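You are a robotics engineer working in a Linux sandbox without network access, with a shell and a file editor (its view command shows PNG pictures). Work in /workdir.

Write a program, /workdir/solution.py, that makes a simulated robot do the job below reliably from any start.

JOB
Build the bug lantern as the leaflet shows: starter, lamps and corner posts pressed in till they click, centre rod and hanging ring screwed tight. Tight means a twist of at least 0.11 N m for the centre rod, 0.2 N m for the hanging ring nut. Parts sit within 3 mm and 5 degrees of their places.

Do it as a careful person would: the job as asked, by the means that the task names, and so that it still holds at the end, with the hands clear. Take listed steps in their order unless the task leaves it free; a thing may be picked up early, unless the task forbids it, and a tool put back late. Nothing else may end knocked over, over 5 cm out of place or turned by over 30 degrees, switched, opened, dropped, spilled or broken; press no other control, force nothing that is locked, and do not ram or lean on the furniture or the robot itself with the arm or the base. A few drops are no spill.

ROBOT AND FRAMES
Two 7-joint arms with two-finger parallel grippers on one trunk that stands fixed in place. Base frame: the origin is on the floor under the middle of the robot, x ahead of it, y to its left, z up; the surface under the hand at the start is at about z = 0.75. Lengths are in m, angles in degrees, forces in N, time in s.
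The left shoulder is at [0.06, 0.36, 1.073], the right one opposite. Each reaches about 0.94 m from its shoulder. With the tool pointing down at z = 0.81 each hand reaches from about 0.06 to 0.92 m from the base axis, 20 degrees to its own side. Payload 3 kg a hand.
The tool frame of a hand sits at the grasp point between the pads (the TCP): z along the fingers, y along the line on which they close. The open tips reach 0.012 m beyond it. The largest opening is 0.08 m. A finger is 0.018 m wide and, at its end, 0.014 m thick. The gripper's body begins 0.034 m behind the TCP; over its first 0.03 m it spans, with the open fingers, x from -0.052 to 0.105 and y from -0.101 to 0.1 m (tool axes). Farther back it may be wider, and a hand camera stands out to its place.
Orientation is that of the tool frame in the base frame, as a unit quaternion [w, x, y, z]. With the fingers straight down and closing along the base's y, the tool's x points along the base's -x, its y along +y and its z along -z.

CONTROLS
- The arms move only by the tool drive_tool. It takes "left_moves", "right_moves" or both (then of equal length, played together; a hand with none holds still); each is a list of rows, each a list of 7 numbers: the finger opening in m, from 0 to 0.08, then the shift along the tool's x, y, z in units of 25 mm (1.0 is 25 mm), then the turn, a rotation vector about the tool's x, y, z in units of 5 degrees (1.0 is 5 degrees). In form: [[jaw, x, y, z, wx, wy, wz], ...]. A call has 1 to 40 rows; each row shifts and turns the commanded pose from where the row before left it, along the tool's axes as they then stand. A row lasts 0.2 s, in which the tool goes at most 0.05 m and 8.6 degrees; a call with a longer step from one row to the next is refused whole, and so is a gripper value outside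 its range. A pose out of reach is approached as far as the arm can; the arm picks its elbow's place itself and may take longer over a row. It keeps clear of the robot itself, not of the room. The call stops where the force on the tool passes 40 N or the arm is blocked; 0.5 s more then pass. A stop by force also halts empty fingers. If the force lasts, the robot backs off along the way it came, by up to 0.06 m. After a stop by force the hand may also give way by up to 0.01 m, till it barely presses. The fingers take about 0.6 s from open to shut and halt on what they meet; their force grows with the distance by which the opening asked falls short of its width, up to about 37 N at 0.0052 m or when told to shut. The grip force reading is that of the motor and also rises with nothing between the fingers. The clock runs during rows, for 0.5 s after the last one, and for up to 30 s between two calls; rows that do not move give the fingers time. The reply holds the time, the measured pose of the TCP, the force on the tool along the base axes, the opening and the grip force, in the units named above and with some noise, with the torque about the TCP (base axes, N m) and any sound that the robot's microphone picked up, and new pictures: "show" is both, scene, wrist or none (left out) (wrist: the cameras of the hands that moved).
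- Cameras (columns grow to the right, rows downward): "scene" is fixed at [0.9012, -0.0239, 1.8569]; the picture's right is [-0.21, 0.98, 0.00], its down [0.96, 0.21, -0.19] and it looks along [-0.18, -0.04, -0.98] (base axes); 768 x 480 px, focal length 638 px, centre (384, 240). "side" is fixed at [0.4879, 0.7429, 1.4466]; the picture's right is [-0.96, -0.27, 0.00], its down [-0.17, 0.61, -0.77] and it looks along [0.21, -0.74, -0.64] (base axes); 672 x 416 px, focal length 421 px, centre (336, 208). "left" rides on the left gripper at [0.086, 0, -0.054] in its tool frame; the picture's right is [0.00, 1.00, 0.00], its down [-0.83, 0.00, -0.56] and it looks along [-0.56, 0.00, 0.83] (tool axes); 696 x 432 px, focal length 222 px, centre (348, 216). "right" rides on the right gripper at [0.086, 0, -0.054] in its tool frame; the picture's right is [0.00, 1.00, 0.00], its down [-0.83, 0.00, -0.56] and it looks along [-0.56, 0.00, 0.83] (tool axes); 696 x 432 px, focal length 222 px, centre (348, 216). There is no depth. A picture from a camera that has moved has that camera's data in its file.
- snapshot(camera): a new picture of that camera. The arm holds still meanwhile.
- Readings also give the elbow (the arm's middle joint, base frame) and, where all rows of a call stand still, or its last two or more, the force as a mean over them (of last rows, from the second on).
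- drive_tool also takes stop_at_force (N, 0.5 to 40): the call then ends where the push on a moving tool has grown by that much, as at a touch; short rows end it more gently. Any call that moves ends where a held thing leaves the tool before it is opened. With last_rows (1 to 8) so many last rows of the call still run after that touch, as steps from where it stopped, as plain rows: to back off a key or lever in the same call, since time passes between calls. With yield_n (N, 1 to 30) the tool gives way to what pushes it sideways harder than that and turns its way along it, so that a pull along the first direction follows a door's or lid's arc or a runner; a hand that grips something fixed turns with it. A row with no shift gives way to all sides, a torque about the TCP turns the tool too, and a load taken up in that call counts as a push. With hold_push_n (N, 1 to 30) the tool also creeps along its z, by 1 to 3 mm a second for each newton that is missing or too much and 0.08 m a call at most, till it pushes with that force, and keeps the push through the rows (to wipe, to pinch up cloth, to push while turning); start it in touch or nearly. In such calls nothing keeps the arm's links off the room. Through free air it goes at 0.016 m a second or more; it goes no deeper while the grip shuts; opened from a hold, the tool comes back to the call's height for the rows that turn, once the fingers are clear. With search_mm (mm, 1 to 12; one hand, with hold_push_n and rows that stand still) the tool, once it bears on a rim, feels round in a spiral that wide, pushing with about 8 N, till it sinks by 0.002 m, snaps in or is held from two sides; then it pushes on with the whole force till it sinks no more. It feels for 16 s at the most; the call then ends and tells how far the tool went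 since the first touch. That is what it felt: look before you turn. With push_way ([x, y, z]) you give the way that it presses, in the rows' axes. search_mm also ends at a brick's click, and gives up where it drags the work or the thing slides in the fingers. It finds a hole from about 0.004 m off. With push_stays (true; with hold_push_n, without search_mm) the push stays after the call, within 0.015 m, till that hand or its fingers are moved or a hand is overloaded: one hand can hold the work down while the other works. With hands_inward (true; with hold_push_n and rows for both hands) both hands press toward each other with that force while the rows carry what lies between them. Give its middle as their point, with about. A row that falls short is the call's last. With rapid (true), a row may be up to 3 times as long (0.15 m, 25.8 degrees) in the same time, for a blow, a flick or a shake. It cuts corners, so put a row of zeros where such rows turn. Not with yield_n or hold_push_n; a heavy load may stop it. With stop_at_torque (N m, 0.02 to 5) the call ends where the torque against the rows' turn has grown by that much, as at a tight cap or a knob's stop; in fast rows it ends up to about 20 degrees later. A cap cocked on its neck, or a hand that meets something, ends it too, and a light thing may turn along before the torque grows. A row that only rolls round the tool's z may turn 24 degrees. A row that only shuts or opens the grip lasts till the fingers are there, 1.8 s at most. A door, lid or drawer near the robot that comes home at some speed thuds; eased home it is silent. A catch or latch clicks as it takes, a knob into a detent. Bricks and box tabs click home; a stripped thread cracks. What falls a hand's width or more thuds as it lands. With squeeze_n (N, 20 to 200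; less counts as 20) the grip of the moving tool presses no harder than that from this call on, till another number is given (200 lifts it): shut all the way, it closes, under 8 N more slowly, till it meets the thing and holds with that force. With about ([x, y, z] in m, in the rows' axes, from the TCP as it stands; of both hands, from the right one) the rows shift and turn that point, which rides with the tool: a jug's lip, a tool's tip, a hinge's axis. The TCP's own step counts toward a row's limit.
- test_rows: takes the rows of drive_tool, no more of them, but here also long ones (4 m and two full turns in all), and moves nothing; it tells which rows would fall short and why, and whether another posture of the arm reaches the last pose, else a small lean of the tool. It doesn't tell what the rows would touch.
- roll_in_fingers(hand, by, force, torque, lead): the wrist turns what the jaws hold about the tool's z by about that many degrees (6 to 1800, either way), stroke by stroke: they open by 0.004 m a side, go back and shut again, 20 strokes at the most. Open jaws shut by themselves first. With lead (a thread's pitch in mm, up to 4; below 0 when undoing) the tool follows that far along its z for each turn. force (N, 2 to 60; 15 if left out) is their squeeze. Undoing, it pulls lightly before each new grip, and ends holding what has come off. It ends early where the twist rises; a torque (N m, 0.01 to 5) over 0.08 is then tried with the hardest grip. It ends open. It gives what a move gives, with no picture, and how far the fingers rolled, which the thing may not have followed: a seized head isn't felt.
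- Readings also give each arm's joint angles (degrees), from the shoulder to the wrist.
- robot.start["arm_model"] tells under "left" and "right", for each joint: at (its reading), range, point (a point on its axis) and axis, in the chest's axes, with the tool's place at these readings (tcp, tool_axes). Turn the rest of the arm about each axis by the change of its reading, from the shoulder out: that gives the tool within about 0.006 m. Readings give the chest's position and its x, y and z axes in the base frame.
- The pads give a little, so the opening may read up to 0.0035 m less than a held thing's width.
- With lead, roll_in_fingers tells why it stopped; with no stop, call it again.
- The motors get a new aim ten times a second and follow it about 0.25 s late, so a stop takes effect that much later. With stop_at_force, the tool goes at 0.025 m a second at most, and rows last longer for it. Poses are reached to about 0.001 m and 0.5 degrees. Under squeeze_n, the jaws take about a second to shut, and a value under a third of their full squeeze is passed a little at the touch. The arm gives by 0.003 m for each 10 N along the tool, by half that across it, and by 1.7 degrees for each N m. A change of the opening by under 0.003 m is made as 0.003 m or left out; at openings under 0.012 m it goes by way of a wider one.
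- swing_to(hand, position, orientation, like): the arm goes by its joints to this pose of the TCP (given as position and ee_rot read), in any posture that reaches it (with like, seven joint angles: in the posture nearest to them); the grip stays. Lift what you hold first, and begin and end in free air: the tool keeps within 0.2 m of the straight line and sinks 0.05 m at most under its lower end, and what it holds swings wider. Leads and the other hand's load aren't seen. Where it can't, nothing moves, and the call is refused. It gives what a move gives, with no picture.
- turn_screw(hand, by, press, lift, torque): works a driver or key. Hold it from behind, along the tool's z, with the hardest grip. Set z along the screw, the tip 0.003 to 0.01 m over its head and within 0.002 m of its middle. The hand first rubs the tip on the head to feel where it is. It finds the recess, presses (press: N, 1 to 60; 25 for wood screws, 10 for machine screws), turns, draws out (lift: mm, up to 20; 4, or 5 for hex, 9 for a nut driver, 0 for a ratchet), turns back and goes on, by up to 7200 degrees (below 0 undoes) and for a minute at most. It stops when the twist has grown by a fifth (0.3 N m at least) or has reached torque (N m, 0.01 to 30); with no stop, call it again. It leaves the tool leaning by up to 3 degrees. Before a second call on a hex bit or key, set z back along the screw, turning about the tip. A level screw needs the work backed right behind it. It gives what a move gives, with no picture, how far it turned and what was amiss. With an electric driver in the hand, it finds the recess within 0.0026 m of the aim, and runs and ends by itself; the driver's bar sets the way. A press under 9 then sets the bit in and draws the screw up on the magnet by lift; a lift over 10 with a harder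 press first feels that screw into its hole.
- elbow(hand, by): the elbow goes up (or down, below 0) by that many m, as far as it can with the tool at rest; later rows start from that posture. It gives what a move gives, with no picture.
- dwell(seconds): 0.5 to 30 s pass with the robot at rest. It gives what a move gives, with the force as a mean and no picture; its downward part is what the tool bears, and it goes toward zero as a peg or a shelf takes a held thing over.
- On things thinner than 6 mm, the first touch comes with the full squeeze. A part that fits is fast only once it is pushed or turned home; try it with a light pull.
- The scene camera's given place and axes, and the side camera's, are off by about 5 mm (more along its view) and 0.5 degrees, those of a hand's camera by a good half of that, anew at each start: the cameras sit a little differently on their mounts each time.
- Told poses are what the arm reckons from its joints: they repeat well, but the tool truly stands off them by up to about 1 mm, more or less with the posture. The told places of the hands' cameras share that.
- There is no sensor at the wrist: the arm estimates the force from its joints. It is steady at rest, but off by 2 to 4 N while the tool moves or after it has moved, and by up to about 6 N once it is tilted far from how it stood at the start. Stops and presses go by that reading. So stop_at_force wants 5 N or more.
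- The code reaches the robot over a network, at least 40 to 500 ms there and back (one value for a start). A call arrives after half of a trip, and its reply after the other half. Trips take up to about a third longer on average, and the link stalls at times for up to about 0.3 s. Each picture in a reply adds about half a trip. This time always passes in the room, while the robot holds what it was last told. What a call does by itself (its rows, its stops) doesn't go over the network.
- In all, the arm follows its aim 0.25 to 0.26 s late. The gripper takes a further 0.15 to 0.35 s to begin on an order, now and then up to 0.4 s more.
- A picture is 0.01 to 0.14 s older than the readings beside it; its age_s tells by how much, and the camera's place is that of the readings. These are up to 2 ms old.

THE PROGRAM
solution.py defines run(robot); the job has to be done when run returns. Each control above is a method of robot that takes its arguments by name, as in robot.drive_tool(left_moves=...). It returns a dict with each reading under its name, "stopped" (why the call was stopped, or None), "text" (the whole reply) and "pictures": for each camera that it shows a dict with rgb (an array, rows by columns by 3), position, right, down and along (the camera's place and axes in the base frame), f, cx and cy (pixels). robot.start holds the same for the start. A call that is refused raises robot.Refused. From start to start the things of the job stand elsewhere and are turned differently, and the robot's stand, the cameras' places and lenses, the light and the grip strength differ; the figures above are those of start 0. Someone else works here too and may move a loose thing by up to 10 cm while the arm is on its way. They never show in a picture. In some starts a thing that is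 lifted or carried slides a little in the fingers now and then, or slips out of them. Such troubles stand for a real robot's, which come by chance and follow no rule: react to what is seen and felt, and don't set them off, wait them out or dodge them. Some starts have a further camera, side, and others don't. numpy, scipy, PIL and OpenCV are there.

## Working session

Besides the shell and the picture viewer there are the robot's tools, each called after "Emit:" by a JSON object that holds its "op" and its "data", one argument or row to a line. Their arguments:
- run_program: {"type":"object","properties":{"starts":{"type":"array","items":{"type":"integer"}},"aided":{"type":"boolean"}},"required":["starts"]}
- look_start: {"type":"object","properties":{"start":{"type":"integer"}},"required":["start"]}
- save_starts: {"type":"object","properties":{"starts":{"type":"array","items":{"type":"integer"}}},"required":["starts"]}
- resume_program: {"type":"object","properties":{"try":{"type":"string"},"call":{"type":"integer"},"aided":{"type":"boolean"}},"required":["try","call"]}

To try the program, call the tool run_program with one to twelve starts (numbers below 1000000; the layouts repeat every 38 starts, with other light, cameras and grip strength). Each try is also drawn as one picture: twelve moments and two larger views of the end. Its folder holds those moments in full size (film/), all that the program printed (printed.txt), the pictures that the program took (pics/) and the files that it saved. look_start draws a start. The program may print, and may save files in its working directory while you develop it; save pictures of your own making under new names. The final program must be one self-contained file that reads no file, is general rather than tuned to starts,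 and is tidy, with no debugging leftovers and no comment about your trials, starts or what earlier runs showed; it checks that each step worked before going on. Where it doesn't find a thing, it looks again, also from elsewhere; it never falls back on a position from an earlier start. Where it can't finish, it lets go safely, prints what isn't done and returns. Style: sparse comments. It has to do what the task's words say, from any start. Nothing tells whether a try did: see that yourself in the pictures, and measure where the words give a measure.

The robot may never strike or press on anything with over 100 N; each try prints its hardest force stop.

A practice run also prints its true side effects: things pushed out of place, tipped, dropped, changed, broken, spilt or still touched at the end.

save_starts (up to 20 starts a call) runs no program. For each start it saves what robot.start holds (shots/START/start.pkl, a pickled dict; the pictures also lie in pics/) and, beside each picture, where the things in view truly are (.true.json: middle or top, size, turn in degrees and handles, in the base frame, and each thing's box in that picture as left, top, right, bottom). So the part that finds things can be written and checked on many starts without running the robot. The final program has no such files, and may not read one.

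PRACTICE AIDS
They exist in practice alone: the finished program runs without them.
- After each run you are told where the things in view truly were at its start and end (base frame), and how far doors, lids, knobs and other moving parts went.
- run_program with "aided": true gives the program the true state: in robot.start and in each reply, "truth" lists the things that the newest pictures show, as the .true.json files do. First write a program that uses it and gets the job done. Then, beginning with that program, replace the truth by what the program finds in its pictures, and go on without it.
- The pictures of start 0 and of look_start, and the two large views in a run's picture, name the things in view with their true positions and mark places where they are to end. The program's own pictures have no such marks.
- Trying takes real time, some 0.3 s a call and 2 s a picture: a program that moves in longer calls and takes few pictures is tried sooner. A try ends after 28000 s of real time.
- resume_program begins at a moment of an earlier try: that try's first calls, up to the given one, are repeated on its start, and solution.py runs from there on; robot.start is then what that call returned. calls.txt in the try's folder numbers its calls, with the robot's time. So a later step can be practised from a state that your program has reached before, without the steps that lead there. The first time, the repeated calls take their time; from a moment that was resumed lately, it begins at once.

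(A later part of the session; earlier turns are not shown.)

```bash
cd /workdir; cat src/z_dev.py; cat tmp/build.sh tmp/lg.sh tmp/lf.sh tmp/ed.py; ls runs | tail -30
```

```text
# ================================================================ development hooks
import pickle, time, traceback, sys, os
np.set_printoptions(precision=1, suppress=True, linewidth=220)
LOG, DUMP, W0, SPY, CAP, OFFSETS = None, None, time.time(), None, 2700, False
TRUE_NAMES = {'base': 'bug lantern base', 'roof': 'lantern roof', 'starter': 'lamp starter', 'lamp': 'violet lamp'}


def note(*a):
    print('%5.0f %5.0f %4.0f' % (time.time() - W0, SPY.t if SPY else 0, time.process_time()), *a, file=LOG, flush=True)


def brief(T):
    return '%s z%s yaw %.1f' % (T[:3, 3], (T[:3, 2] * 100).round().astype(int), yaw_of(T))


def versus(kind, pose):
    if pose is None or not SPY:
        return ''
    mid = apply(pose, kind.shape.middle)
    ts = [t for t in SPY.truth or [] if t['name'] == TRUE_NAMES.get(kind.name, kind.name)]
    if not ts:
        return ''
    t = min(ts, key=lambda t: np.linalg.norm(1000 * np.array(t['centre']) - mid))
    return 'ERR %s tilt %.1f/%s yaw %.1f/%s' % (mid - 1000 * np.array(t['centre']), angle_between(pose[:3, 2], Z), t['tilt'], yaw_of(pose), t['yaw'])


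def log_view(job, hand, view):
    if DUMP:
        pic = dict(SPY.picture)
        pic['rgb'] = cv2.imencode('.png', pic['rgb'])[1].tobytes()
        state = [(t.kind.name, t.pose if t.known else None, getattr(t.holder, 'name', None) or (t.holder.kind.name if t.holder else None)) for t in job.things]
        pickle.dump(dict(pic=pic, hand=hand.name, gap=hand.gap, mount=hand.camera.mount, wood=hand.camera.wood, state=state, truth=SPY.truth, t=SPY.t,
                         other=(job.other(hand).pose, job.other(hand).gap)), DUMP)
        DUMP.flush()
    SPY.views += 1
    note('  view', SPY.views - 1, hand.name)


def log_fit(job, thing, pose, credit, tag='refit'):
    note(' ', tag, thing.kind.name, '%.2f' % credit, '' if pose is None else brief(pose), versus(thing.kind, pose))


def log_mounts(job):
    for h in job.hands:
        note('mount', h.name, untwist(inv(MOUNT) @ h.camera.mount).round(2).tolist())


def log_sight(job, hand, k, T, q):
    note('  sight%d %.2f' % (k, q), untwist(inv(hand.pose) @ T @ inv(hand.taken)), versus(hand.part.kind, T))


def grip_text(g):
    return 'spot(%g,%g,w%g) at %s along %s x %s skew %g drag %s cost %.1f' % (g.spot.x, g.spot.z, g.spot.width, g.tool[:3, 3], (100 * g.tool[:3, 2]).round(), (100 * g.tool[:3, 0]).round(), g.skew, g.drag, g.cost)


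def log_pick(job, hand, part, grip):
    T = grip.at(part.pose)
    note('PICK', part.kind.name, hand.name, grip_text(grip), 'lean %.0f' % angle_between(T[:3, 2], -Z), hand.arm.solve(T[None])[0][0].round())


def log_placing(job, hand, p):
    T = above(p.holder.pose @ p.seat, p.early) @ inv(hand.part.place)
    note('PLACE', hand.part.kind.name, hand.name, p.seat[:3, 3], 'early', p.early, 'cost %.1f' % p.cost, 'lean %.0f' % angle_between(T[:3, 2], -Z),
         'room %.1f' % room(skin_of(job.bodies(hand.part)), T, hand.grip.release), hand.arm.solve(T[None])[0][0].round())


def dev_offset(hand, goal, attempt):
    if OFFSETS and not attempt:
        a, r = RNG.uniform(0, 6.3), RNG.uniform(2, 4)
        note('  OFFSET', np.array([r * np.cos(a), r * np.sin(a)]))
        goal = shift(r * np.cos(a), r * np.sin(a), 0) @ goal
        hand.move(shift((goal - hand.pose)[:2, 3], 0) @ hand.pose, still=2)
    return goal


class Spy:
    def __init__(s, robot):
        s.robot, s.start, s.Refused, s.t, s.truth, s.views, s.n = robot, robot.start, robot.Refused, 0, robot.start.get('truth'), 0, 0
        s.all_truth, s.tcps = {}, [np.zeros(3)]
        s.learn()

    def learn(s, r=None):
        tcps = [1000 * np.array(r[h + '_position']) for h in ('left', 'right')] if r and 'left_position' in r else s.tcps
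        s.tcps = tcps
        for t in s.truth or []:
            c, old = 1000 * np.array(t['centre']), s.all_truth.setdefault(t['name'], [])
            if not any(np.linalg.norm(c - o) < 8 for o in old):
                if old and min(np.linalg.norm(c - p) for p in tcps) > 125:
                    note('JUMP', t['name'], c, t['yaw'], t['tilt'], 'nearest before', min(old, key=lambda o: np.linalg.norm(c - o)))
                old.append(c)

    def __getattr__(s, name):
        def call(**k):
            s.n += 1
            try:
                r = getattr(s.robot, name)(**k)
            except s.Refused as e:
                note('    REFUSED', name, e)
                raise
            s.truth, s.t = r.get('truth', s.truth), r.get('time_s', s.t)
            s.learn(r)
            if s.t > CAP:
                raise TimeoutError
            if name == 'snapshot':
                s.picture = r['pictures'][k['camera']]
            elif name == 'test_rows':
                note('    #%d test' % s.n, r['text'][:200])
            else:
                h = k.get('hand') or ('left' if 'left_moves' in k else 'right')
                opts = {a: b for a, b in k.items() if not a.endswith('moves') and a not in ('hand', 'position', 'orientation', 'like')}
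                extra = {a: b for a, b in r.items() if a in ('heard', 'fingers rolled', 'strokes', 'stops so far', h + '_mean force') or (name == 'roll_in_fingers' and not a.startswith(('left', 'right', 'chest', 'tr', 'te', 'pi', 'ti')))}
                note('    #%d' % s.n, h[0], name[:5], len(k.get(h + '_moves', [])), opts or '', 1000 * np.array(r[h + '_position']), 'q', np.array(r[h + '_joint angles']).round().astype(int),
                     'F', r[h + '_wrist_force'], 'T', r[h + '_torque'], 'gap %.1f/%.0f' % (1000 * r[h + '_finger_gap'], r[h + '_grasp_force']), (r['stopped'] or '')[:130], extra or '')
            return r
        return call


def twist_steps(job, hand, part, steps):
    hand.drive([], 4)
    centre, first = job.base.pose[:3, 3], hand.pose
    for k in range(steps + 1):
        if k:
            hand.move(*[spun(hand.pose, centre, Z, -a) for a in (2, 4, 6)], still=3)
        job.look(job.other(hand))
        torque = hand.torque + np.cross((hand.pose[:3, 3] - centre) / 1000, hand.force)
        note('  TWIST %.1f Tz %.2f axis %.2f gap %.1f' % (apart(first, hand.pose)[1], hand.torque[2], torque[2], hand.gap),
             [(t['name'][-4:], t['yaw'], round(1000 * t['centre'][2])) for t in SPY.truth if t['name'] in ('bug lantern base', 'centre rod') or 'ring' in t['name']])


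def screw_trial(job, hand, part, stroke):
    note('  STROKES', stroke + 1, hand.stopped[:40])
    if part.kind.shape is RING:
        hand.open(14)
        hand.drive([], 3)
        hand.open(0)
        twist_steps(job, hand, part, 9)


def hub_trial(job, hand, part):
    views = [job.look(h) for h in job.hands]
    for vs in (views[:1], views[1:], views):
        T, c = settle(part.kind, part.pose, vs, job.bodies(part), 1, 2.5)
        note('  HEIGHT', (T - part.pose)[:3, 3], '%.2f' % c, versus(part.kind, part.pose))
    if part.kind.shape is ROD:
        spot, seat = Spot(0, 102, 18.4, ROUND), part.place
        grips = [Grip(shift(0, 0, 102) @ spin @ turn(Y, lean) @ turn(X, 180), spot, 0.0) for spin in ROUND for lean in (-45, -52, 45, 52)]
        grips = job.ranked(hand, grips, part)
        grips = [replace(g, cost=g.cost + p.cost) for g, p in zip(grips, job.placings(hand, part, grips, job.base, [seat])) if p]
        if not grips:
            return note('NO HUB GRIP')
        grip = min(grips, key=lambda g: g.cost)
        job.approach(hand, part, grip)
        job.seize(hand, part, grip)
        twist_steps(job, hand, part, 8)
        job.let_go(hand, job.base)
        part.place = seat
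        hand.open(grip.opening)
        hand.lift(HOVER + 20)


def dev_run(robot, only=None, files=True):
    global LOG, DUMP, SPY, OFFSETS
    if files:
        LOG, DUMP = open('log.txt', 'w'), open('views.pkl', 'wb')
    SPY = Spy(robot)
    job = Job(SPY)
    OFFSETS = files and int(os.getcwd()[-1] if os.getcwd()[-1].isdigit() else 1000 * robot.start['left_position'][0]) % 2 == 1
    note('OFFSETS', OFFSETS, os.getcwd())
    persist, advance = job.persist, job.advance

    def skipping(step, done=lambda: True, setbacks=8):
        try:
            persist(step, done, min(setbacks, 5))
        except StopIteration:
            pass
        except Setback as e:
            note('GAVE UP', e)
            job.withdraw()

    def filtered(name):
        if only and not only(job, name):
            raise StopIteration
        advance(name)
    job.persist, job.advance = skipping, filtered
    try:
        job.build()
        job.withdraw()
        note('FINISHED', [p.kind.name for p in job.parts if not p.done])
    except Exception:
        note('CRASH', traceback.format_exc())
    return job


def run(robot):
    dev_run(robot)
#!/bin/bash
cd /workdir
if [ "$1" = final ]; then cat src/[a-f]_*.py | grep -v '# dev$' > solution.py; else cat src/[a-f]_*.py src/z_dev.py $1 > solution.py; fi
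python3 -m py_compile solution.py && wc -l solution.py
#!/bin/bash
# condensed log
grep -v '^ *[0-9]* *[0-9]* *[0-9]*     #' $1/log.txt | grep -v '  view ' | grep -v 'watcher \[\|refit rack' | awk '/ sight /{n++; if(n%2==0) next} {print}' | sed -E 's/^ *[0-9]+ +([0-9]+) +[0-9]+/\1/; s/ +/ /g; s/z\[ ?-?[01] -?[01] 100\]//' | cut -c1-${2:-150}
#!/bin/bash
# full log between sim times $2 and $3
awk -v a=$2 -v b=$3 '$2>=a && $2<=b' $1/log.txt | sed -E "s/^ *[0-9]+ +([0-9]+) +[0-9]+/\1/; s/ +/ /g; s/z\[ ?-?[01] -?[01] 100\]//; s/\{'(left|right)_mean force': [^}]*\}//; s/stop_at_//" | { if [ -z "$5" ]; then sed -E 's/ q \[[^]]*\]//'; else cat; fi; } | cut -c1-${4:-170}
s=F=None
def edit(f):
    global s,F
    if F: open(F,'w').write(s)
    F=f
    if f: s=open(f).read()
def sub(a,b):
    global s
    assert s.count(a)==1,(a,s.count(a))
    s=s.replace(a,b)
def between(a,b,t):
    global s
    i=s.index(a);j=s.index(b,i)
    s=s[:i]+t+s[j:]
009_start117
009_start193
009_start231
009_start3
009_start41
009_start79
010_start304
010_start305
010_start307
010_start308
010_start309
010_start311
010_start317
010_start318
010_start326
010_start332
010_start333
010_start340
011_start40
011_start42
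011_start45
011_start51
011_start53
011_start59
011_start66
011_start67
011_start68
011_start71
011_start76
011_start77
```

```bash
cd /workdir; for d in runs/011_start*; do echo "== $d"; grep -E 'STROKES|TWIST|HEIGHT|tug|NO HUB' $d/log.txt | sed -E 's/^ *[0-9]+ +([0-9]+) +[0-9]+/\1/; s/ +/ /g' | cut -c1-150 | awk '/TWIST/{printf "%s/%s/%s ", $3,$5,$7; last=$0; n++; next} {if(n){print ""; print "   last:", last; n=0} print}'; done
```

```text
== runs/011_start40
175 tug 0.0
300 STROKES 14 
303 HEIGHT [-0.7 -0.7 2. ] 0.91 ERR [ 1.1 -0.2 -2.1] tilt 0.2/0 yaw -179.8/59.0
303 HEIGHT [-0.1 -0.2 0.9] 0.85 ERR [ 1.1 -0.2 -2.1] tilt 0.2/0 yaw -179.8/59.0
303 HEIGHT [ 0.3 -1.1 -0.4] 0.85 ERR [ 1.1 -0.2 -2.1] tilt 0.2/0 yaw -179.8/59.0
0.0/0.09/0.09 5.3/0.44/0.44 11.2/0.42/0.42 17.7/0.37/0.37 23.3/0.25/0.25 29.3/0.41/0.41 35.7/0.70/0.70 41.8/0.24/0.24 47.6/0.49/0.50 
   last: 344 TWIST 47.6 Tz 0.49 axis 0.50 gap 17.5 [('base', -96.0, 773), (' rod', 53.0, 860)]
1032 tug 0.2
1121 STROKES 9 stopped in row 3 (right hand): the torqu
0.0/0.20/0.20 6.1/-0.15/-0.15 12.1/0.11/0.13 17.9/0.30/0.32 24.0/0.32/0.34 29.7/0.12/0.14 35.9/0.13/0.15 42.2/0.08/0.11 48.1/0.11/0.13 53.9/-0.09/-0.07 
   last: 1144 TWIST 53.9 Tz -0.09 axis -0.07 gap 4.3 [('base', -96.0, 774), (' rod', 53.0, 861)]
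1148 HEIGHT [-0.9 -0.4 3.2] 1.15 
1148 HEIGHT [-0.5 1.4 1.6] 1.09 
1148 HEIGHT [-1.4 0.5 3.1] 1.10 
== runs/011_start42
194 tug 0.0
336 STROKES 14 
339 HEIGHT [ 0.1 -0.4 0.7] 0.73 ERR [-0.4 0.5 -0.9] tilt 0.1/0 yaw 179.6/55.0
339 HEIGHT [-0.6 -0.9 0.4] 0.67 ERR [-0.4 0.5 -0.9] tilt 0.1/0 yaw 179.6/55.0
339 HEIGHT [-0.8 -0.3 1.1] 0.68 ERR [-0.4 0.5 -0.9] tilt 0.1/0 yaw 179.6/55.0
0.0/0.22/0.22 5.3/0.38/0.38 11.4/0.31/0.32 17.3/0.50/0.51 23.0/0.43/0.43 29.1/0.41/0.41 35.6/0.15/0.15 41.3/0.42/0.42 47.6/0.33/0.33 
   last: 386 TWIST 47.6 Tz 0.33 axis 0.33 gap 16.9 [('base', -97.0, 773), (' rod', 53.0, 860)]
1245 tug 0.1
1384 STROKES 12 stopped in row 7 (left hand): the torque
0.0/-0.15/-0.15 5.7/0.20/0.20 11.6/0.29/0.30 17.8/0.14/0.15 23.5/0.14/0.15 29.5/0.36/0.37 35.1/0.12/0.13 41.5/0.33/0.34 47.6/0.47/0.49 53.0/0.50/0.52 
   last: 1411 TWIST 53.0 Tz 0.50 axis 0.52 gap 4.4 [('base', -99.0, 773), (' rod', 52.0, 860)]
1414 HEIGHT [ 2.1 1.4 -1.5] 1.30 
1414 HEIGHT [-2.5 1.5 -2. ] 0.00 
1414 HEIGHT [ 2.1 1.4 -1.6] 1.29 
== runs/011_start45
178 tug 0.0
299 STROKES 14 
302 HEIGHT [-0.4 -0.6 0.2] 0.89 ERR [ 2. -1.8 -1.3] tilt 0.0/0 yaw 178.4/64.0
302 HEIGHT [-0.6 -0. -3.1] 0.84 ERR [ 2. -1.8 -1.3] tilt 0.0/0 yaw 178.4/64.0
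302 HEIGHT [-0.7 -0.2 -1.6] 0.83 ERR [ 2. -1.8 -1.3] tilt 0.0/0 yaw 178.4/64.0
0.0/-0.21/-0.21 5.7/-0.17/-0.17 11.3/-0.09/-0.09 17.2/0.08/0.08 22.8/-0.06/-0.06 29.0/0.18/0.18 35.2/-0.02/-0.02 41.6/0.04/0.04 47.0/0.51/0.51 
   last: 341 TWIST 47.0 Tz 0.51 axis 0.51 gap 17.8 [('base', -95.0, 773), (' rod', 55.0, 860)]
1276 tug 0.0
1398 STROKES 12 stopped in row 8 (left hand): the torque
0.0/-0.08/-0.08 5.7/0.37/0.37 11.3/0.31/0.30 17.5/0.23/0.23 23.2/0.37/0.37 29.3/0.45/0.45 35.3/0.32/0.32 41.3/0.45/0.45 47.3/0.46/0.45 53.2/0.51/0.50 
   last: 1420 TWIST 53.2 Tz 0.51 axis 0.50 gap 4.6 [('base', -95.0, 773), (' rod', 54.0, 860)]
1422 HEIGHT [-0.2 -0.6 -2.7] 1.29 
1422 HEIGHT [0. 0. 0.] 0.00 
1422 HEIGHT [-0.3 -0.6 -2.8] 1.31 
== runs/011_start51
217 tug 0.0
368 STROKES 14 
370 HEIGHT [-1.1 -1.4 -0.1] 0.94 ERR [-1.8 1.9 -0.4] tilt 0.0/0 yaw -0.3/67.0
370 HEIGHT [ 1.4 -0. 1.5] 0.61 ERR [-1.8 1.9 -0.4] tilt 0.0/0 yaw -0.3/67.0
370 HEIGHT [ 2.4 -3. -0.5] 0.73 ERR [-1.8 1.9 -0.4] tilt 0.0/0 yaw -0.3/67.0
0.0/0.08/0.08 5.7/0.02/0.02 11.4/0.11/0.11 17.2/0.36/0.36 23.7/0.21/0.21 29.7/0.22/0.22 35.8/0.02/0.02 41.4/0.11/0.11 47.5/0.06/0.07 
   last: 416 TWIST 47.5 Tz 0.06 axis 0.07 gap 17.2 [('base', -95.0, 773), (' rod', 59.0, 860)]
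1520 tug 0.0
1643 STROKES 12 stopped in row 8 (right hand): the torqu
0.0/-0.14/-0.14 5.6/0.17/0.17 11.5/0.17/0.18 17.1/0.25/0.27 23.4/0.25/0.26 29.4/0.30/0.32 35.2/0.38/0.40 41.3/0.26/0.28 47.1/0.34/0.37 53.2/0.43/0.46 
   last: 1669 TWIST 53.2 Tz 0.43 axis 0.46 gap 4.3 [('base', -96.0, 773), (' rod', 58.0, 861)]
1673 HEIGHT [-1.6 -1.1 -0.3] 1.23 
1673 HEIGHT [-1.5 1.8 -0.7] 1.12 
1673 HEIGHT [-2. 1. -0.4] 1.10 
== runs/011_start53
193 tug 0.0
327 STROKES 14 
330 HEIGHT [-1.5 -2.3 -1.5] 0.81 ERR [ 2.3 -0.3 -0.9] tilt 0.1/0 yaw 178.8/56.0
330 HEIGHT [-1.5 0.5 1.3] 0.82 ERR [ 2.3 -0.3 -0.9] tilt 0.1/0 yaw 178.8/56.0
330 HEIGHT [-0.5 -2.7 -1. ] 0.85 ERR [ 2.3 -0.3 -0.9] tilt 0.1/0 yaw 178.8/56.0
0.0/0.24/0.24 5.6/0.33/0.33 11.4/0.22/0.22 17.4/0.42/0.42 23.3/0.46/0.46 29.5/0.43/0.43 35.5/0.51/0.51 41.6/0.30/0.31 47.4/0.31/0.32 
   last: 359 TWIST 47.4 Tz 0.31 axis 0.32 gap 16.9 [('base', -97.0, 773), (' rod', 53.0, 860)]
2316 tug 0.1
2445 STROKES 12 stopped in row 8 (left hand): the torque
0.0/-0.03/-0.03 5.4/0.07/0.07 11.0/0.08/0.09 17.2/0.30/0.31 23.3/0.21/0.22 28.9/0.37/0.38 35.2/0.23/0.25 41.0/0.31/0.32 47.0/0.34/0.36 52.9/0.34/0.36 
   last: 2468 TWIST 52.9 Tz 0.34 axis 0.36 gap 4.3 [('base', -98.0, 773), (' rod', 51.0, 860)]
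2471 HEIGHT [2.6 2. 1. ] 1.11 
2471 HEIGHT [0. 0. 0.] 0.00 
2471 HEIGHT [2.5 1.9 0.8] 1.10 
== runs/011_start59
231 tug 0.0
394 STROKES 14 
398 HEIGHT [ 0.8 0.9 -0.6] 0.67 ERR [-0.7 -1.9 -0.3] tilt 0.1/0 yaw -179.9/68.0
398 HEIGHT [1. 1.4 0.5] 0.85 ERR [-0.7 -1.9 -0.3] tilt 0.1/0 yaw -179.9/68.0
398 HEIGHT [ 1.3 0.8 -0.7] 0.74 ERR [-0.7 -1.9 -0.3] tilt 0.1/0 yaw -179.9/68.0
0.0/0.06/0.06 6.1/0.24/0.24 11.9/0.36/0.36 17.7/0.36/0.36 23.5/0.65/0.65 29.8/0.40/0.40 35.9/0.29/0.29 41.9/0.36/0.37 47.8/0.46/0.47 
   last: 454 TWIST 47.8 Tz 0.46 axis 0.47 gap 17.2 [('base', 87.0, 773), (' rod', 57.0, 860)]
524 tug 3.3
557 tug 3.0
588 tug 3.1
== runs/011_start66
182 tug 0.0
310 STROKES 14 
312 HEIGHT [ 0.2 -0.5 1.3] 0.79 ERR [ 0.2 -0.5 -0.4] tilt 0.1/0 yaw -178.2/66.0
312 HEIGHT [-0.5 1.1 0.1] 0.70 ERR [ 0.2 -0.5 -0.4] tilt 0.1/0 yaw -178.2/66.0
312 HEIGHT [-0.3 0.6 -0. ] 0.68 ERR [ 0.2 -0.5 -0.4] tilt 0.1/0 yaw -178.2/66.0
0.0/-0.19/-0.19 5.8/-0.06/-0.06 11.6/0.09/0.09 17.9/0.00/-0.00 23.7/0.08/0.08 29.8/0.18/0.18 35.8/0.15/0.15 42.0/0.15/0.15 47.9/0.37/0.37 
   last: 351 TWIST 47.9 Tz 0.37 axis 0.37 gap 17.2 [('base', 179.0, 773), (' rod', 58.0, 860)]
1083 tug 0.0
1210 STROKES 13 stopped in row 3 (right hand): the torqu
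0.0/-0.34/-0.34 4.7/0.27/0.27 10.9/0.39/0.39 16.8/0.48/0.48 22.6/0.50/0.51 28.7/0.42/0.42 34.7/0.52/0.52 40.6/0.44/0.45 46.4/0.47/0.48 52.8/0.55/0.56 
   last: 1231 TWIST 52.8 Tz 0.55 axis 0.56 gap 5.9 [('base', 177.0, 773), (' rod', 56.0, 861)]
1234 HEIGHT [1.2 1.1 0.1] 1.05 
1234 HEIGHT [0.8 0.5 0.5] 0.93 
1234 HEIGHT [ 0.9 1.2 -0. ] 1.02 
== runs/011_start67
218 tug 0.1
541 STROKES 14 
545 HEIGHT [-2.4 -3.4 0.5] 1.08 ERR [4.6 4.5 0.2] tilt 0.0/0 yaw -17.1/24.0
545 HEIGHT [-2.8 1.4 0. ] 1.13 ERR [4.6 4.5 0.2] tilt 0.0/0 yaw -17.1/24.0
545 HEIGHT [-3.3 -0.1 -2.4] 0.68 ERR [4.6 4.5 0.2] tilt 0.0/0 yaw -17.1/24.0
1943 tug 0.0
1984 STROKES 2 stopped in row 5 (right hand): the torqu
0.0/-0.22/-0.22 5.8/-0.16/-0.16 11.8/-0.13/-0.13 17.9/-0.12/-0.12 23.8/-0.12/-0.12 30.0/0.00/0.00 35.8/-0.22/-0.22 41.6/0.06/0.06 47.8/0.01/0.01 53.9/-0.15/-0.15 
   last: 2016 TWIST 53.9 Tz -0.15 axis -0.15 gap 4.3 [('base', -162.0, 773), (' rod', -12.0, 860)]
2020 HEIGHT [ 1. -0.5 4.7] 1.01 
2020 HEIGHT [-0.4 -0.9 4.6] 0.99 
2020 HEIGHT [-0.3 -0.9 4.7] 0.91 
== runs/011_start68
189 tug 0.0
334 STROKES 14 
337 HEIGHT [-0.1 -0.2 -0.5] 0.82 ERR [ 0.5 0.1 -0.8] tilt 0.1/0 yaw 179.0/60.0
337 HEIGHT [-0.7 1.2 -0.1] 0.78 ERR [ 0.5 0.1 -0.8] tilt 0.1/0 yaw 179.0/60.0
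337 HEIGHT [-0.2 0.2 -0.8] 0.78 ERR [ 0.5 0.1 -0.8] tilt 0.1/0 yaw 179.0/60.0
0.0/-0.21/-0.21 5.2/0.21/0.21 12.0/-0.03/-0.03 17.7/0.23/0.23 23.2/0.16/0.16 29.4/0.31/0.31 35.6/0.01/0.01 42.1/-0.09/-0.09 47.3/0.31/0.31 == runs/011_start71
190 tug 0.0
327 STROKES 14 
330 HEIGHT [-0.1 -0.4 0.3] 1.02 ERR [-3.8 2.2 -0.9] tilt 0.1/0 yaw -179.4/58.0
330 HEIGHT [ 1.7 -1.2 1.6] 0.60 ERR [-3.8 2.2 -0.9] tilt 0.1/0 yaw -179.4/58.0
330 HEIGHT [ 1.2 -0.6 0.1] 0.72 ERR [-3.8 2.2 -0.9] tilt 0.1/0 yaw -179.4/58.0
0.0/-0.05/-0.05 5.4/0.19/0.19 11.7/0.10/0.10 17.6/0.00/-0.00 23.2/0.29/0.29 29.6/0.09/0.09 35.7/-0.10/-0.09 41.4/0.00/0.01 47.3/0.24/0.25 == runs/011_start76
179 tug 0.0
447 STROKES 14 
450 HEIGHT [-0.2 -0.5 1.4] 1.01 ERR [-1.6 2.5 -0.4] tilt 0.0/0 yaw 102.7/48.0
450 HEIGHT [-0.4 -1.9 0.5] 0.58 ERR [-1.6 2.5 -0.4] tilt 0.0/0 yaw 102.7/48.0
450 HEIGHT [-0.5 -0.5 1.8] 0.73 ERR [-1.6 2.5 -0.4] tilt 0.0/0 yaw 102.7/48.0
0.0/-0.01/-0.01 5.8/0.20/0.20 11.4/0.47/0.47 17.8/0.42/0.42 23.4/0.33/0.33 29.5/0.35/0.35 35.3/0.50/0.50 41.6/0.33/0.33 47.8/0.40/0.40 
   last: 480 TWIST 47.8 Tz 0.40 axis 0.40 gap 17.0 [('base', -111.0, 773), (' rod', 39.0, 860)]
1254 tug 0.6
1308 STROKES 4 stopped in row 8 (right hand): the torqu
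0.0/0.05/0.05 5.9/0.05/0.05 11.9/0.03/0.03 17.8/-0.12/-0.12 24.0/-0.06/-0.06 29.8/-0.03/-0.03 36.0/0.05/0.05 41.7/0.06/0.06 47.7/0.05/0.05 53.9/0.02/0.02 
   last: 1331 TWIST 53.9 Tz 0.02 axis 0.02 gap 4.4 [('base', -111.0, 773), (' rod', 39.0, 860)]
1334 HEIGHT [ 0.7 -0.1 4. ] 1.22 
1334 HEIGHT [-0.5 1. 4. ] 1.18 
1334 HEIGHT [0.1 0.4 3.6] 1.15 
== runs/011_start77
179 tug 0.0
309 STROKES 14 
312 HEIGHT [0.6 1.6 1.5] 1.15 ERR [-2.3 -0.7 -0.9] tilt 0.0/0 yaw 179.0/59.0
312 HEIGHT [ 1.7 -0.9 -0.8] 0.56 ERR [-2.3 -0.7 -0.9] tilt 0.0/0 yaw 179.0/59.0
312 HEIGHT [1. 1.1 1.7] 0.85 ERR [-2.3 -0.7 -0.9] tilt 0.0/0 yaw 179.0/59.0
0.0/0.37/0.37 5.4/0.73/0.73 11.4/0.60/0.61 17.3/0.62/0.63 23.0/0.62/0.63 29.5/0.80/0.81 35.6/0.59/0.60 41.3/0.65/0.66 47.1/0.56/0.56 
```

```bash
cd /workdir; ls runs/011_start42; cat runs/011_start42/printed.txt | head; for s in 42 76 51; do grep TWIST runs/011_start$s/log.txt | cut -c17-150; done
```

```text
calls.txt
film
film.png
log.txt
pics
printed.txt
solution.py
views.pkl
   TWIST 0.0 Tz 0.22 axis 0.22 gap 17.4 [('base', -95.0, 773), (' rod', 55.0, 860)]
   TWIST 5.3 Tz 0.38 axis 0.38 gap 17.2 [('base', -95.0, 773), (' rod', 55.0, 860)]
   TWIST 11.4 Tz 0.31 axis 0.32 gap 16.9 [('base', -95.0, 773), (' rod', 55.0, 860)]
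   TWIST 17.3 Tz 0.50 axis 0.51 gap 16.9 [('base', -95.0, 773), (' rod', 55.0, 860)]
   TWIST 23.0 Tz 0.43 axis 0.43 gap 16.9 [('base', -96.0, 773), (' rod', 55.0, 860)]
   TWIST 29.1 Tz 0.41 axis 0.41 gap 16.9 [('base', -96.0, 773), (' rod', 55.0, 860)]
   TWIST 35.6 Tz 0.15 axis 0.15 gap 16.9 [('base', -96.0, 773), (' rod', 55.0, 860)]
   TWIST 41.3 Tz 0.42 axis 0.42 gap 16.9 [('base', -96.0, 773), (' rod', 55.0, 860)]
   TWIST 47.6 Tz 0.33 axis 0.33 gap 16.9 [('base', -97.0, 773), (' rod', 53.0, 860)]
   TWIST 0.0 Tz -0.15 axis -0.15 gap 4.2 [('base', -97.0, 773), (' rod', 53.0, 860)]
   TWIST 5.7 Tz 0.20 axis 0.20 gap 4.4 [('base', -97.0, 773), (' rod', 53.0, 860)]
   TWIST 11.6 Tz 0.29 axis 0.30 gap 4.4 [('base', -97.0, 773), (' rod', 53.0, 860)]
   TWIST 17.8 Tz 0.14 axis 0.15 gap 4.4 [('base', -97.0, 773), (' rod', 53.0, 860)]
   TWIST 23.5 Tz 0.14 axis 0.15 gap 4.4 [('base', -97.0, 773), (' rod', 53.0, 860)]
   TWIST 29.5 Tz 0.36 axis 0.37 gap 4.4 [('base', -97.0, 773), (' rod', 53.0, 860)]
   TWIST 35.1 Tz 0.12 axis 0.13 gap 4.4 [('base', -97.0, 773), (' rod', 53.0, 860)]
   TWIST 41.5 Tz 0.33 axis 0.34 gap 4.4 [('base', -97.0, 773), (' rod', 53.0, 860)]
   TWIST 47.6 Tz 0.47 axis 0.49 gap 4.4 [('base', -97.0, 773), (' rod', 53.0, 860)]
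   TWIST 53.0 Tz 0.50 axis 0.52 gap 4.4 [('base', -99.0, 773), (' rod', 52.0, 860)]
   TWIST 0.0 Tz -0.01 axis -0.01 gap 17.6 [('base', -111.0, 773), (' rod', 48.0, 860)]
   TWIST 5.8 Tz 0.20 axis 0.20 gap 17.7 [('base', -111.0, 773), (' rod', 42.0, 860)]
   TWIST 11.4 Tz 0.47 axis 0.47 gap 17.8 [('base', -111.0, 773), (' rod', 39.0, 860)]
   TWIST 17.8 Tz 0.42 axis 0.42 gap 17.6 [('base', -111.0, 773), (' rod', 39.0, 860)]
   TWIST 23.4 Tz 0.33 axis 0.33 gap 17.5 [('base', -111.0, 773), (' rod', 39.0, 860)]
   TWIST 29.5 Tz 0.35 axis 0.35 gap 17.3 [('base', -111.0, 773), (' rod', 39.0, 860)]
   TWIST 35.3 Tz 0.50 axis 0.50 gap 17.0 [('base', -111.0, 773), (' rod', 39.0, 860)]
   TWIST 41.6 Tz 0.33 axis 0.33 gap 17.0 [('base', -111.0, 773), (' rod', 39.0, 860)]
   TWIST 47.8 Tz 0.40 axis 0.40 gap 17.0 [('base', -111.0, 773), (' rod', 39.0, 860)]
   TWIST 0.0 Tz 0.05 axis 0.05 gap 4.4 [('base', -111.0, 773), (' rod', 39.0, 860)]
   TWIST 5.9 Tz 0.05 axis 0.05 gap 4.4 [('base', -111.0, 773), (' rod', 39.0, 860)]
   TWIST 11.9 Tz 0.03 axis 0.03 gap 4.4 [('base', -111.0, 773), (' rod', 39.0, 860)]
   TWIST 17.8 Tz -0.12 axis -0.12 gap 4.4 [('base', -111.0, 773), (' rod', 39.0, 860)]
   TWIST 24.0 Tz -0.06 axis -0.06 gap 4.4 [('base', -111.0, 773), (' rod', 39.0, 860)]
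   TWIST 29.8 Tz -0.03 axis -0.03 gap 4.4 [('base', -111.0, 773), (' rod', 39.0, 860)]
   TWIST 36.0 Tz 0.05 axis 0.05 gap 4.4 [('base', -111.0, 773), (' rod', 39.0, 860)]
   TWIST 41.7 Tz 0.06 axis 0.06 gap 4.4 [('base', -111.0, 773), (' rod', 39.0, 860)]
   TWIST 47.7 Tz 0.05 axis 0.05 gap 4.4 [('base', -111.0, 773), (' rod', 39.0, 860)]
   TWIST 53.9 Tz 0.02 axis 0.02 gap 4.4 [('base', -111.0, 773), (' rod', 39.0, 860)]
   TWIST 0.0 Tz 0.08 axis 0.08 gap 17.9 [('base', -93.0, 773), (' rod', 67.0, 860)]
   TWIST 5.7 Tz 0.02 axis 0.02 gap 17.9 [('base', -93.0, 773), (' rod', 61.0, 860)]
   TWIST 11.4 Tz 0.11 axis 0.11 gap 17.5 [('base', -93.0, 773), (' rod', 60.0, 860)]
   TWIST 17.2 Tz 0.36 axis 0.36 gap 17.5 [('base', -93.0, 773), (' rod', 60.0, 860)]
   TWIST 23.7 Tz 0.21 axis 0.21 gap 17.5 [('base', -93.0, 773), (' rod', 60.0, 860)]
   TWIST 29.7 Tz 0.22 axis 0.22 gap 17.5 [('base', -93.0, 773), (' rod', 60.0, 860)]
   TWIST 35.8 Tz 0.02 axis 0.02 gap 17.2 [('base', -94.0, 773), (' rod', 59.0, 860)]
   TWIST 41.4 Tz 0.11 axis 0.11 gap 17.2 [('base', -94.0, 773), (' rod', 59.0, 860)]
   TWIST 47.5 Tz 0.06 axis 0.07 gap 17.2 [('base', -95.0, 773), (' rod', 59.0, 860)]
   TWIST 0.0 Tz -0.14 axis -0.14 gap 4.3 [('base', -95.0, 773), (' rod', 59.0, 860)]
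   TWIST 5.6 Tz 0.17 axis 0.17 gap 4.3 [('base', -95.0, 773), (' rod', 59.0, 860)]
   TWIST 11.5 Tz 0.17 axis 0.18 gap 4.3 [('base', -95.0, 773), (' rod', 59.0, 860)]
   TWIST 17.1 Tz 0.25 axis 0.27 gap 4.3 [('base', -95.0, 773), (' rod', 59.0, 860)]
   TWIST 23.4 Tz 0.25 axis 0.26 gap 4.3 [('base', -95.0, 773), (' rod', 59.0, 860)]
   TWIST 29.4 Tz 0.30 axis 0.32 gap 4.3 [('base', -95.0, 773), (' rod', 59.0, 860)]
   TWIST 35.2 Tz 0.38 axis 0.40 gap 4.3 [('base', -95.0, 773), (' rod', 59.0, 860)]
   TWIST 41.3 Tz 0.26 axis 0.28 gap 4.3 [('base', -95.0, 773), (' rod', 59.0, 860)]
   TWIST 47.1 Tz 0.34 axis 0.37 gap 4.3 [('base', -96.0, 773), (' rod', 58.0, 860)]
   TWIST 53.2 Tz 0.43 axis 0.46 gap 4.3 [('base', -96.0, 773), (' rod', 58.0, 861)]
```

```bash
cd /workdir; tmp/lf.sh runs/011_start76 150 290 200 q | grep -v view | head -70
```

```text
155 #46 r drive 17 [ 805.5 -326.3 941.3] q [ -1 44 6 72 -4 64 -26] F [-0.8, -0.1, -1.1] T [-0.3, -0.2, 0.07] gap 80.0/0 
155 refit tray 1.06 [ 710.3 -281. 748.3]  yaw 0.1 
155 showing centre rod 1.14 ERR [ 0.4 -0.9 -1.7] tilt 0.1/0 yaw 0.1/0.0
155 #48 test every row is in reach
157 #49 r drive 1 [ 805.5 -326.2 941.5] q [ -1 44 6 72 -4 64 -26] F [-0.6, -0.1, -1.0] T [-0.29, -0.18, 0.07] gap 16.8/0 
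158 #50 r drive 1 [ 805.3 -326.1 931.4] q [ -1 44 5 74 -4 62 -26] F [-1.3, -0.1, -2.5] T [-0.25, -0.16, 0.09] gap 16.8/0 
161 #51 r drive 2 {'force': 8} [ 805.3 -326.3 885.8] q [ -1 48 5 74 -4 58 -25] F [-1.5, -1.3, -0.3] T [0.04, -0.27, 0.04] gap 16.8/0 
162 #52 r drive 1 [ 805.1 -326.3 885.8] q [ -1 48 5 74 -4 58 -25] F [-1.7, -1.2, -0.2] T [0.03, -0.27, 0.04] gap 5.6/32 
162 PLACE centre rod right [ 0. 0. 36.] early 0 cost 3.6 lean 0 room 12.0 [ 31. 35. -0. 91. -0. 54. -63.]
166 #53 r drive 16 [655.4 1. 943. ] q [ 14 35 21 90 -14 58 -55] F [-1.7, 1.1, -1.1] T [-0.34, -0.19, 0.01] gap 5.6/33 
170 #54 l drive 16 [467.9 132.5 948.2] q [ 57 -7 -26 160 16 -4 -20] F [2.2, 0.6, 0.6] T [-0.09, 0.21, -0.03] gap 80.0/0 
170 refit base 1.09 [656.5 0.5 749.4]  yaw -85.8 ERR [-1.5 -0.5 -1.6] tilt 0.1/0 yaw -85.8/-86.0
170 watcher [-0.3 2.1 0.2 -0. 0. -0. ] 1.3
170 sight0 0.69 [ 0.5 -0.3 -0.7 -0.3 -0.2 0. ] ERR [-0.6 -0.6 -1. ] tilt 0.1/0 yaw 64.3/64.0
170 sight1 0.70 [ 0.6 -0.3 -1.7 -0.4 -0.2 0.1] ERR [-0.6 -0.6 -0.1] tilt 0.2/0 yaw 64.3/64.0
170 line up [ 2.1 0.1 -24.6] 0.1
172 #57 r drive 3 [657.6 0.2 931.3] q [ 14 36 21 90 -15 57 -55] F [-1.1, -0.8, -1.2] T [0.01, -0.1, -0.02] gap 5.6/33 
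174 #58 r drive 1 {'force': 6} [657.5 0.7 918. ] q [ 14 37 20 90 -15 55 -54] F [0.9, 0.3, -1.9] T [-0.11, -0.09, 0.01] gap 5.6/33 stopped in row 1 (right hand): the force on the tool changed by as muc
174 lowered -0.1
177 #59 r drive 13 [657.3 0.7 917.9] q [23 36 10 90 -8 55 1] F [0.6, 1.0, -0.3] T [-0.44, 0.06, -0.11] gap 5.6/33 
178 #60 r drive 2 [657.3 0.7 917.9] q [23 36 10 90 -8 55 1] F [0.6, 0.8, -0.4] T [-0.46, 0.09, -0.1] gap 5.6/33 
179 #61 r drive 3 [657.2 0.7 917.9] q [23 36 10 90 -8 55 1] F [2.0, 2.4, -7.7] T [-0.28, -0.12, -0.05] gap 5.6/33 
179 tug 0.0
180 #62 r drive 3 [657.3 0.7 917.9] q [23 36 10 90 -8 55 1] F [-0.7, 0.9, -0.7] T [-0.37, -0.01, -0.07] gap 5.6/33 
181 #63 r drive 1 [656.4 0.6 917.9] q [23 36 10 90 -8 55 1] F [-1.6, -0.2, 0.0] T [-0.32, 0.05, -0.1] gap 10.6/0 
183 #64 r drive 3 [656.8 0.9 962.5] q [23 33 11 88 -7 60 1] F [-0.8, -0.5, 0.2] T [-0.22, 0.07, 0.03] gap 10.6/0 
183 showing centre rod 1.00 ERR [-1.4 -0.5 -0.6] tilt 0.1/0 yaw 4.2/5.0
183 DONE centre rod
183 PICK centre rod right spot(0,134,w5) at [ 0. 0. 134.] along [ -0. -0. -100.] x [ 50. -87. 0.] skew 0 drag None cost 1.2 lean 0 [ 31. 35. 0. 91. 0. 54. -93.]
188 #67 r drive 19 [657. 1.2 974.6] q [ 11 34 25 88 -16 62 -84] F [-0.7, -1.0, -0.5] T [-0.12, -0.06, 0.06] gap 79.5/0 
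188 refit base 0.99 [656.3 0.1 749.3]  yaw -86.0 ERR [-1.6 -0.9 -1.7] tilt 0.1/0 yaw -86.0/-86.0
188 showing centre rod 0.78 ERR [-1.4 -0.8 -0.7] tilt 0.1/0 yaw 4.0/5.0
188 seek base 1.00 [656.4 -0. 749.1]  yaw -86.0 ERR [-1.7 -0.9 -1.9] tilt 0.4/0 yaw -86.0/-86.0
193 #69 r drive 8 [657.4 1.3 974.7] q [34 32 -4 88 2 60 86] F [0.1, 1.1, -0.5] T [-0.27, 0.08, 0.02] gap 79.5/0 
193 refit base 1.00 [656.7 0.7 749.2]  yaw -85.9 ERR [-1.2 -0.3 -1.8] tilt 0.1/0 yaw -85.9/-86.0
193 showing centre rod 0.72 ERR [-1.1 -0.3 -0.8] tilt 0.1/0 yaw 4.1/5.0
193 seek base 0.99 [656.8 0.7 749.2]  yaw -85.9 ERR [-1.2 -0.3 -1.8] tilt 0.0/0 yaw -85.9/-86.0
198 #71 r drive 8 [657.1 0.8 974.8] q [ 11 34 25 88 -16 62 -84] F [-0.3, -0.7, -0.4] T [0.01, 0.09, 0.11] gap 79.5/0 
198 two sides [-0.4 -0.5 0. ]
198 #72 test every row is in reach
200 #73 r drive 1 [657.1 0.9 974.6] q [ 11 34 25 88 -16 62 -84] F [-0.5, -0.3, -1.6] T [-0.07, 0.07, 0.17] gap 17.4/0 
201 #74 r drive 1 [657.4 0.1 965. ] q [ 11 35 25 88 -16 61 -84] F [-0.1, 0.0, -1.2] T [-0.05, -0.03, 0.14] gap 17.4/0 
203 #75 r drive 2 {'force': 8} [656.3 0.2 918.3] q [ 11 38 24 90 -17 56 -83] F [-0.4, 0.6, -0.6] T [-0.35, 0.08, -0.08] gap 17.4/0 
204 #76 r drive 1 [656.8 1.3 918.3] q [ 12 38 24 90 -18 56 -83] F [2.2, 1.8, -0.2] T [-0.25, 0.0, -0.11] gap 5.6/33 
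207 #77 r drive 8 [657.7 0.3 917.9] q [37 36 -7 90 5 54 84] F [3.1, -0.1, -1.2] T [-0.12, -0.15, 0.02] gap 5.6/33 
208 #78 r drive 1 [657.8 0.2 917.9] q [37 36 -7 90 5 54 84] F [0.1, 0.7, -1.2] T [-0.08, -0.08, 0.02] gap 15.6/0 
210 #79 r drive 8 [655.6 1.9 919.1] q [ 11 38 25 90 -18 56 -83] F [-0.9, 0.1, -1.7] T [-0.07, -0.07, -0.02] gap 15.6/0 
211 #80 r drive 1 [656.7 0.2 917.5] q [ 11 38 24 90 -18 56 -82] F [-0.7, -1.0, -1.0] T [-0.1, -0.03, 0.11] gap 15.6/0 
212 #81 r drive 1 [657.5 0.2 917.4] q [ 11 38 24 90 -18 56 -82] F [-0.3, -1.2, -1.9] T [-0.1, -0.11, 0.07] gap 5.6/33 
215 #82 r drive 8 [657.2 1.5 916.8] q [36 36 -6 90 5 55 85] F [-1.9, 3.8, -1.4] T [-0.32, -0.19, -0.09] gap 5.6/33 
216 #83 r drive 1 [657.2 0.2 916.8] q [36 36 -6 90 5 55 85] F [0.8, -0.7, -0.9] T [-0.16, 0.06, -0.05] gap 15.6/0 
218 #84 r drive 8 [656.6 1.1 917. ] q [ 11 38 25 89 -18 57 -82] F [-0.3, -1.0, -0.7] T [0.05, -0.02, -0.06] gap 15.6/0 
219 #85 r drive 1 [657.7 0.5 916.9] q [ 11 38 25 90 -18 56 -82] F [-0.8, -1.2, 0.6] T [0.06, -0.04, -0.04] gap 15.6/0 
220 #86 r drive 1 [657.6 0.4 916.9] q [ 11 38 25 90 -18 56 -82] F [-1.2, -1.4, 0.8] T [0.07, -0.08, -0.05] gap 5.6/33 
222 #87 r drive 8 [657.2 1.4 916.6] q [36 36 -6 90 5 54 85] F [-2.0, 2.4, -1.3] T [-0.31, -0.02, 0.03] gap 5.6/33 
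223 #88 r drive 1 [657.7 0.2 917.8] q [36 36 -6 90 4 55 85] F [-1.3, 0.6, -0.5] T [-0.48, 0.02, 0.03] gap 15.6/0 
226 #89 r drive 8 [657.8 0.2 918. ] q [ 11 38 25 90 -19 56 -82] F [0.5, 0.2, -1.0] T [-0.22, 0.2, 0.05] gap 15.6/0 
226 #90 r drive 1 [656.3 1.6 916.5] q [ 11 38 25 90 -18 56 -82] F [-0.9, -0.5, -0.2] T [-0.02, -0.04, 0.04] gap 15.6/0 
228 #91 r drive 1 [656.8 1.5 916.3] q [ 11 38 25 90 -18 56 -82] F [-1.0, -0.1, -0.7] T [-0.05, -0.06, 0.06] gap 5.6/33 
230 #92 r drive 8 [657.8 0.1 915.8] q [36 36 -6 90 4 54 86] F [3.4, -2.5, -0.6] T [0.01, -0.08, -0.06] gap 5.6/32 
231 #93 r drive 1 [657.8 0. 915.8] q [36 36 -6 90 4 54 86] F [-0.3, 0.3, -1.0] T [-0.12, 0.03, -0.08] gap 15.6/0 
234 #94 r drive 8 [656.6 0.9 916.5] q [ 10 38 26 90 -18 56 -82] F [-0.7, -0.2, -1.0] T [-0.21, 0.05, 0.04] gap 15.6/0 
234 #95 r drive 1 [656.8 2. 916.5] q [ 11 39 25 90 -19 56 -82] F [-1.0, 0.2, -1.6] T [-0.27, -0.03, -0.07] gap 15.6/0 
236 #96 r drive 1 [656.5 2.1 916.3] q [ 11 38 25 90 -19 56 -82] F [-1.8, -0.7, -1.3] T [-0.23, -0.04, -0.11] gap 5.6/33 
238 #97 r drive 8 [658. -0.6 915.7] q [36 36 -6 90 4 55 85] F [3.3, -3.4, -1.1] T [-0.1, 0.23, 0.14] gap 5.6/33 
239 #98 r drive 1 [657.1 2. 915.8] q [36 36 -6 90 4 55 85] F [-0.6, -0.4, -0.9] T [-0.18, 0.01, 0.09] gap 15.6/0 
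241 #99 r drive 8 [656.1 2.1 915.6] q [ 11 39 25 90 -19 56 -82] F [-1.5, 0.2, -1.0] T [-0.13, -0.06, -0.08] gap 15.6/0 
242 #100 r drive 1 [658. 0.6 916.2] q [ 11 39 25 89 -19 56 -82] F [-1.7, -1.3, -1.0] T [-0.11, -0.14, -0.18] gap 15.6/0 
243 #101 r drive 1 [657.5 1. 916.1] q [ 11 39 25 90 -19 56 -82] F [-3.0, -1.2, -1.0] T [-0.13, -0.01, -0.18] gap 5.6/33 
246 #102 r drive 8 [657.5 0.7 915.5] q [36 36 -6 90 4 54 85] F [0.1, -0.6, -1.0] T [-0.11, -0.08, 0.16] gap 5.6/33 
```

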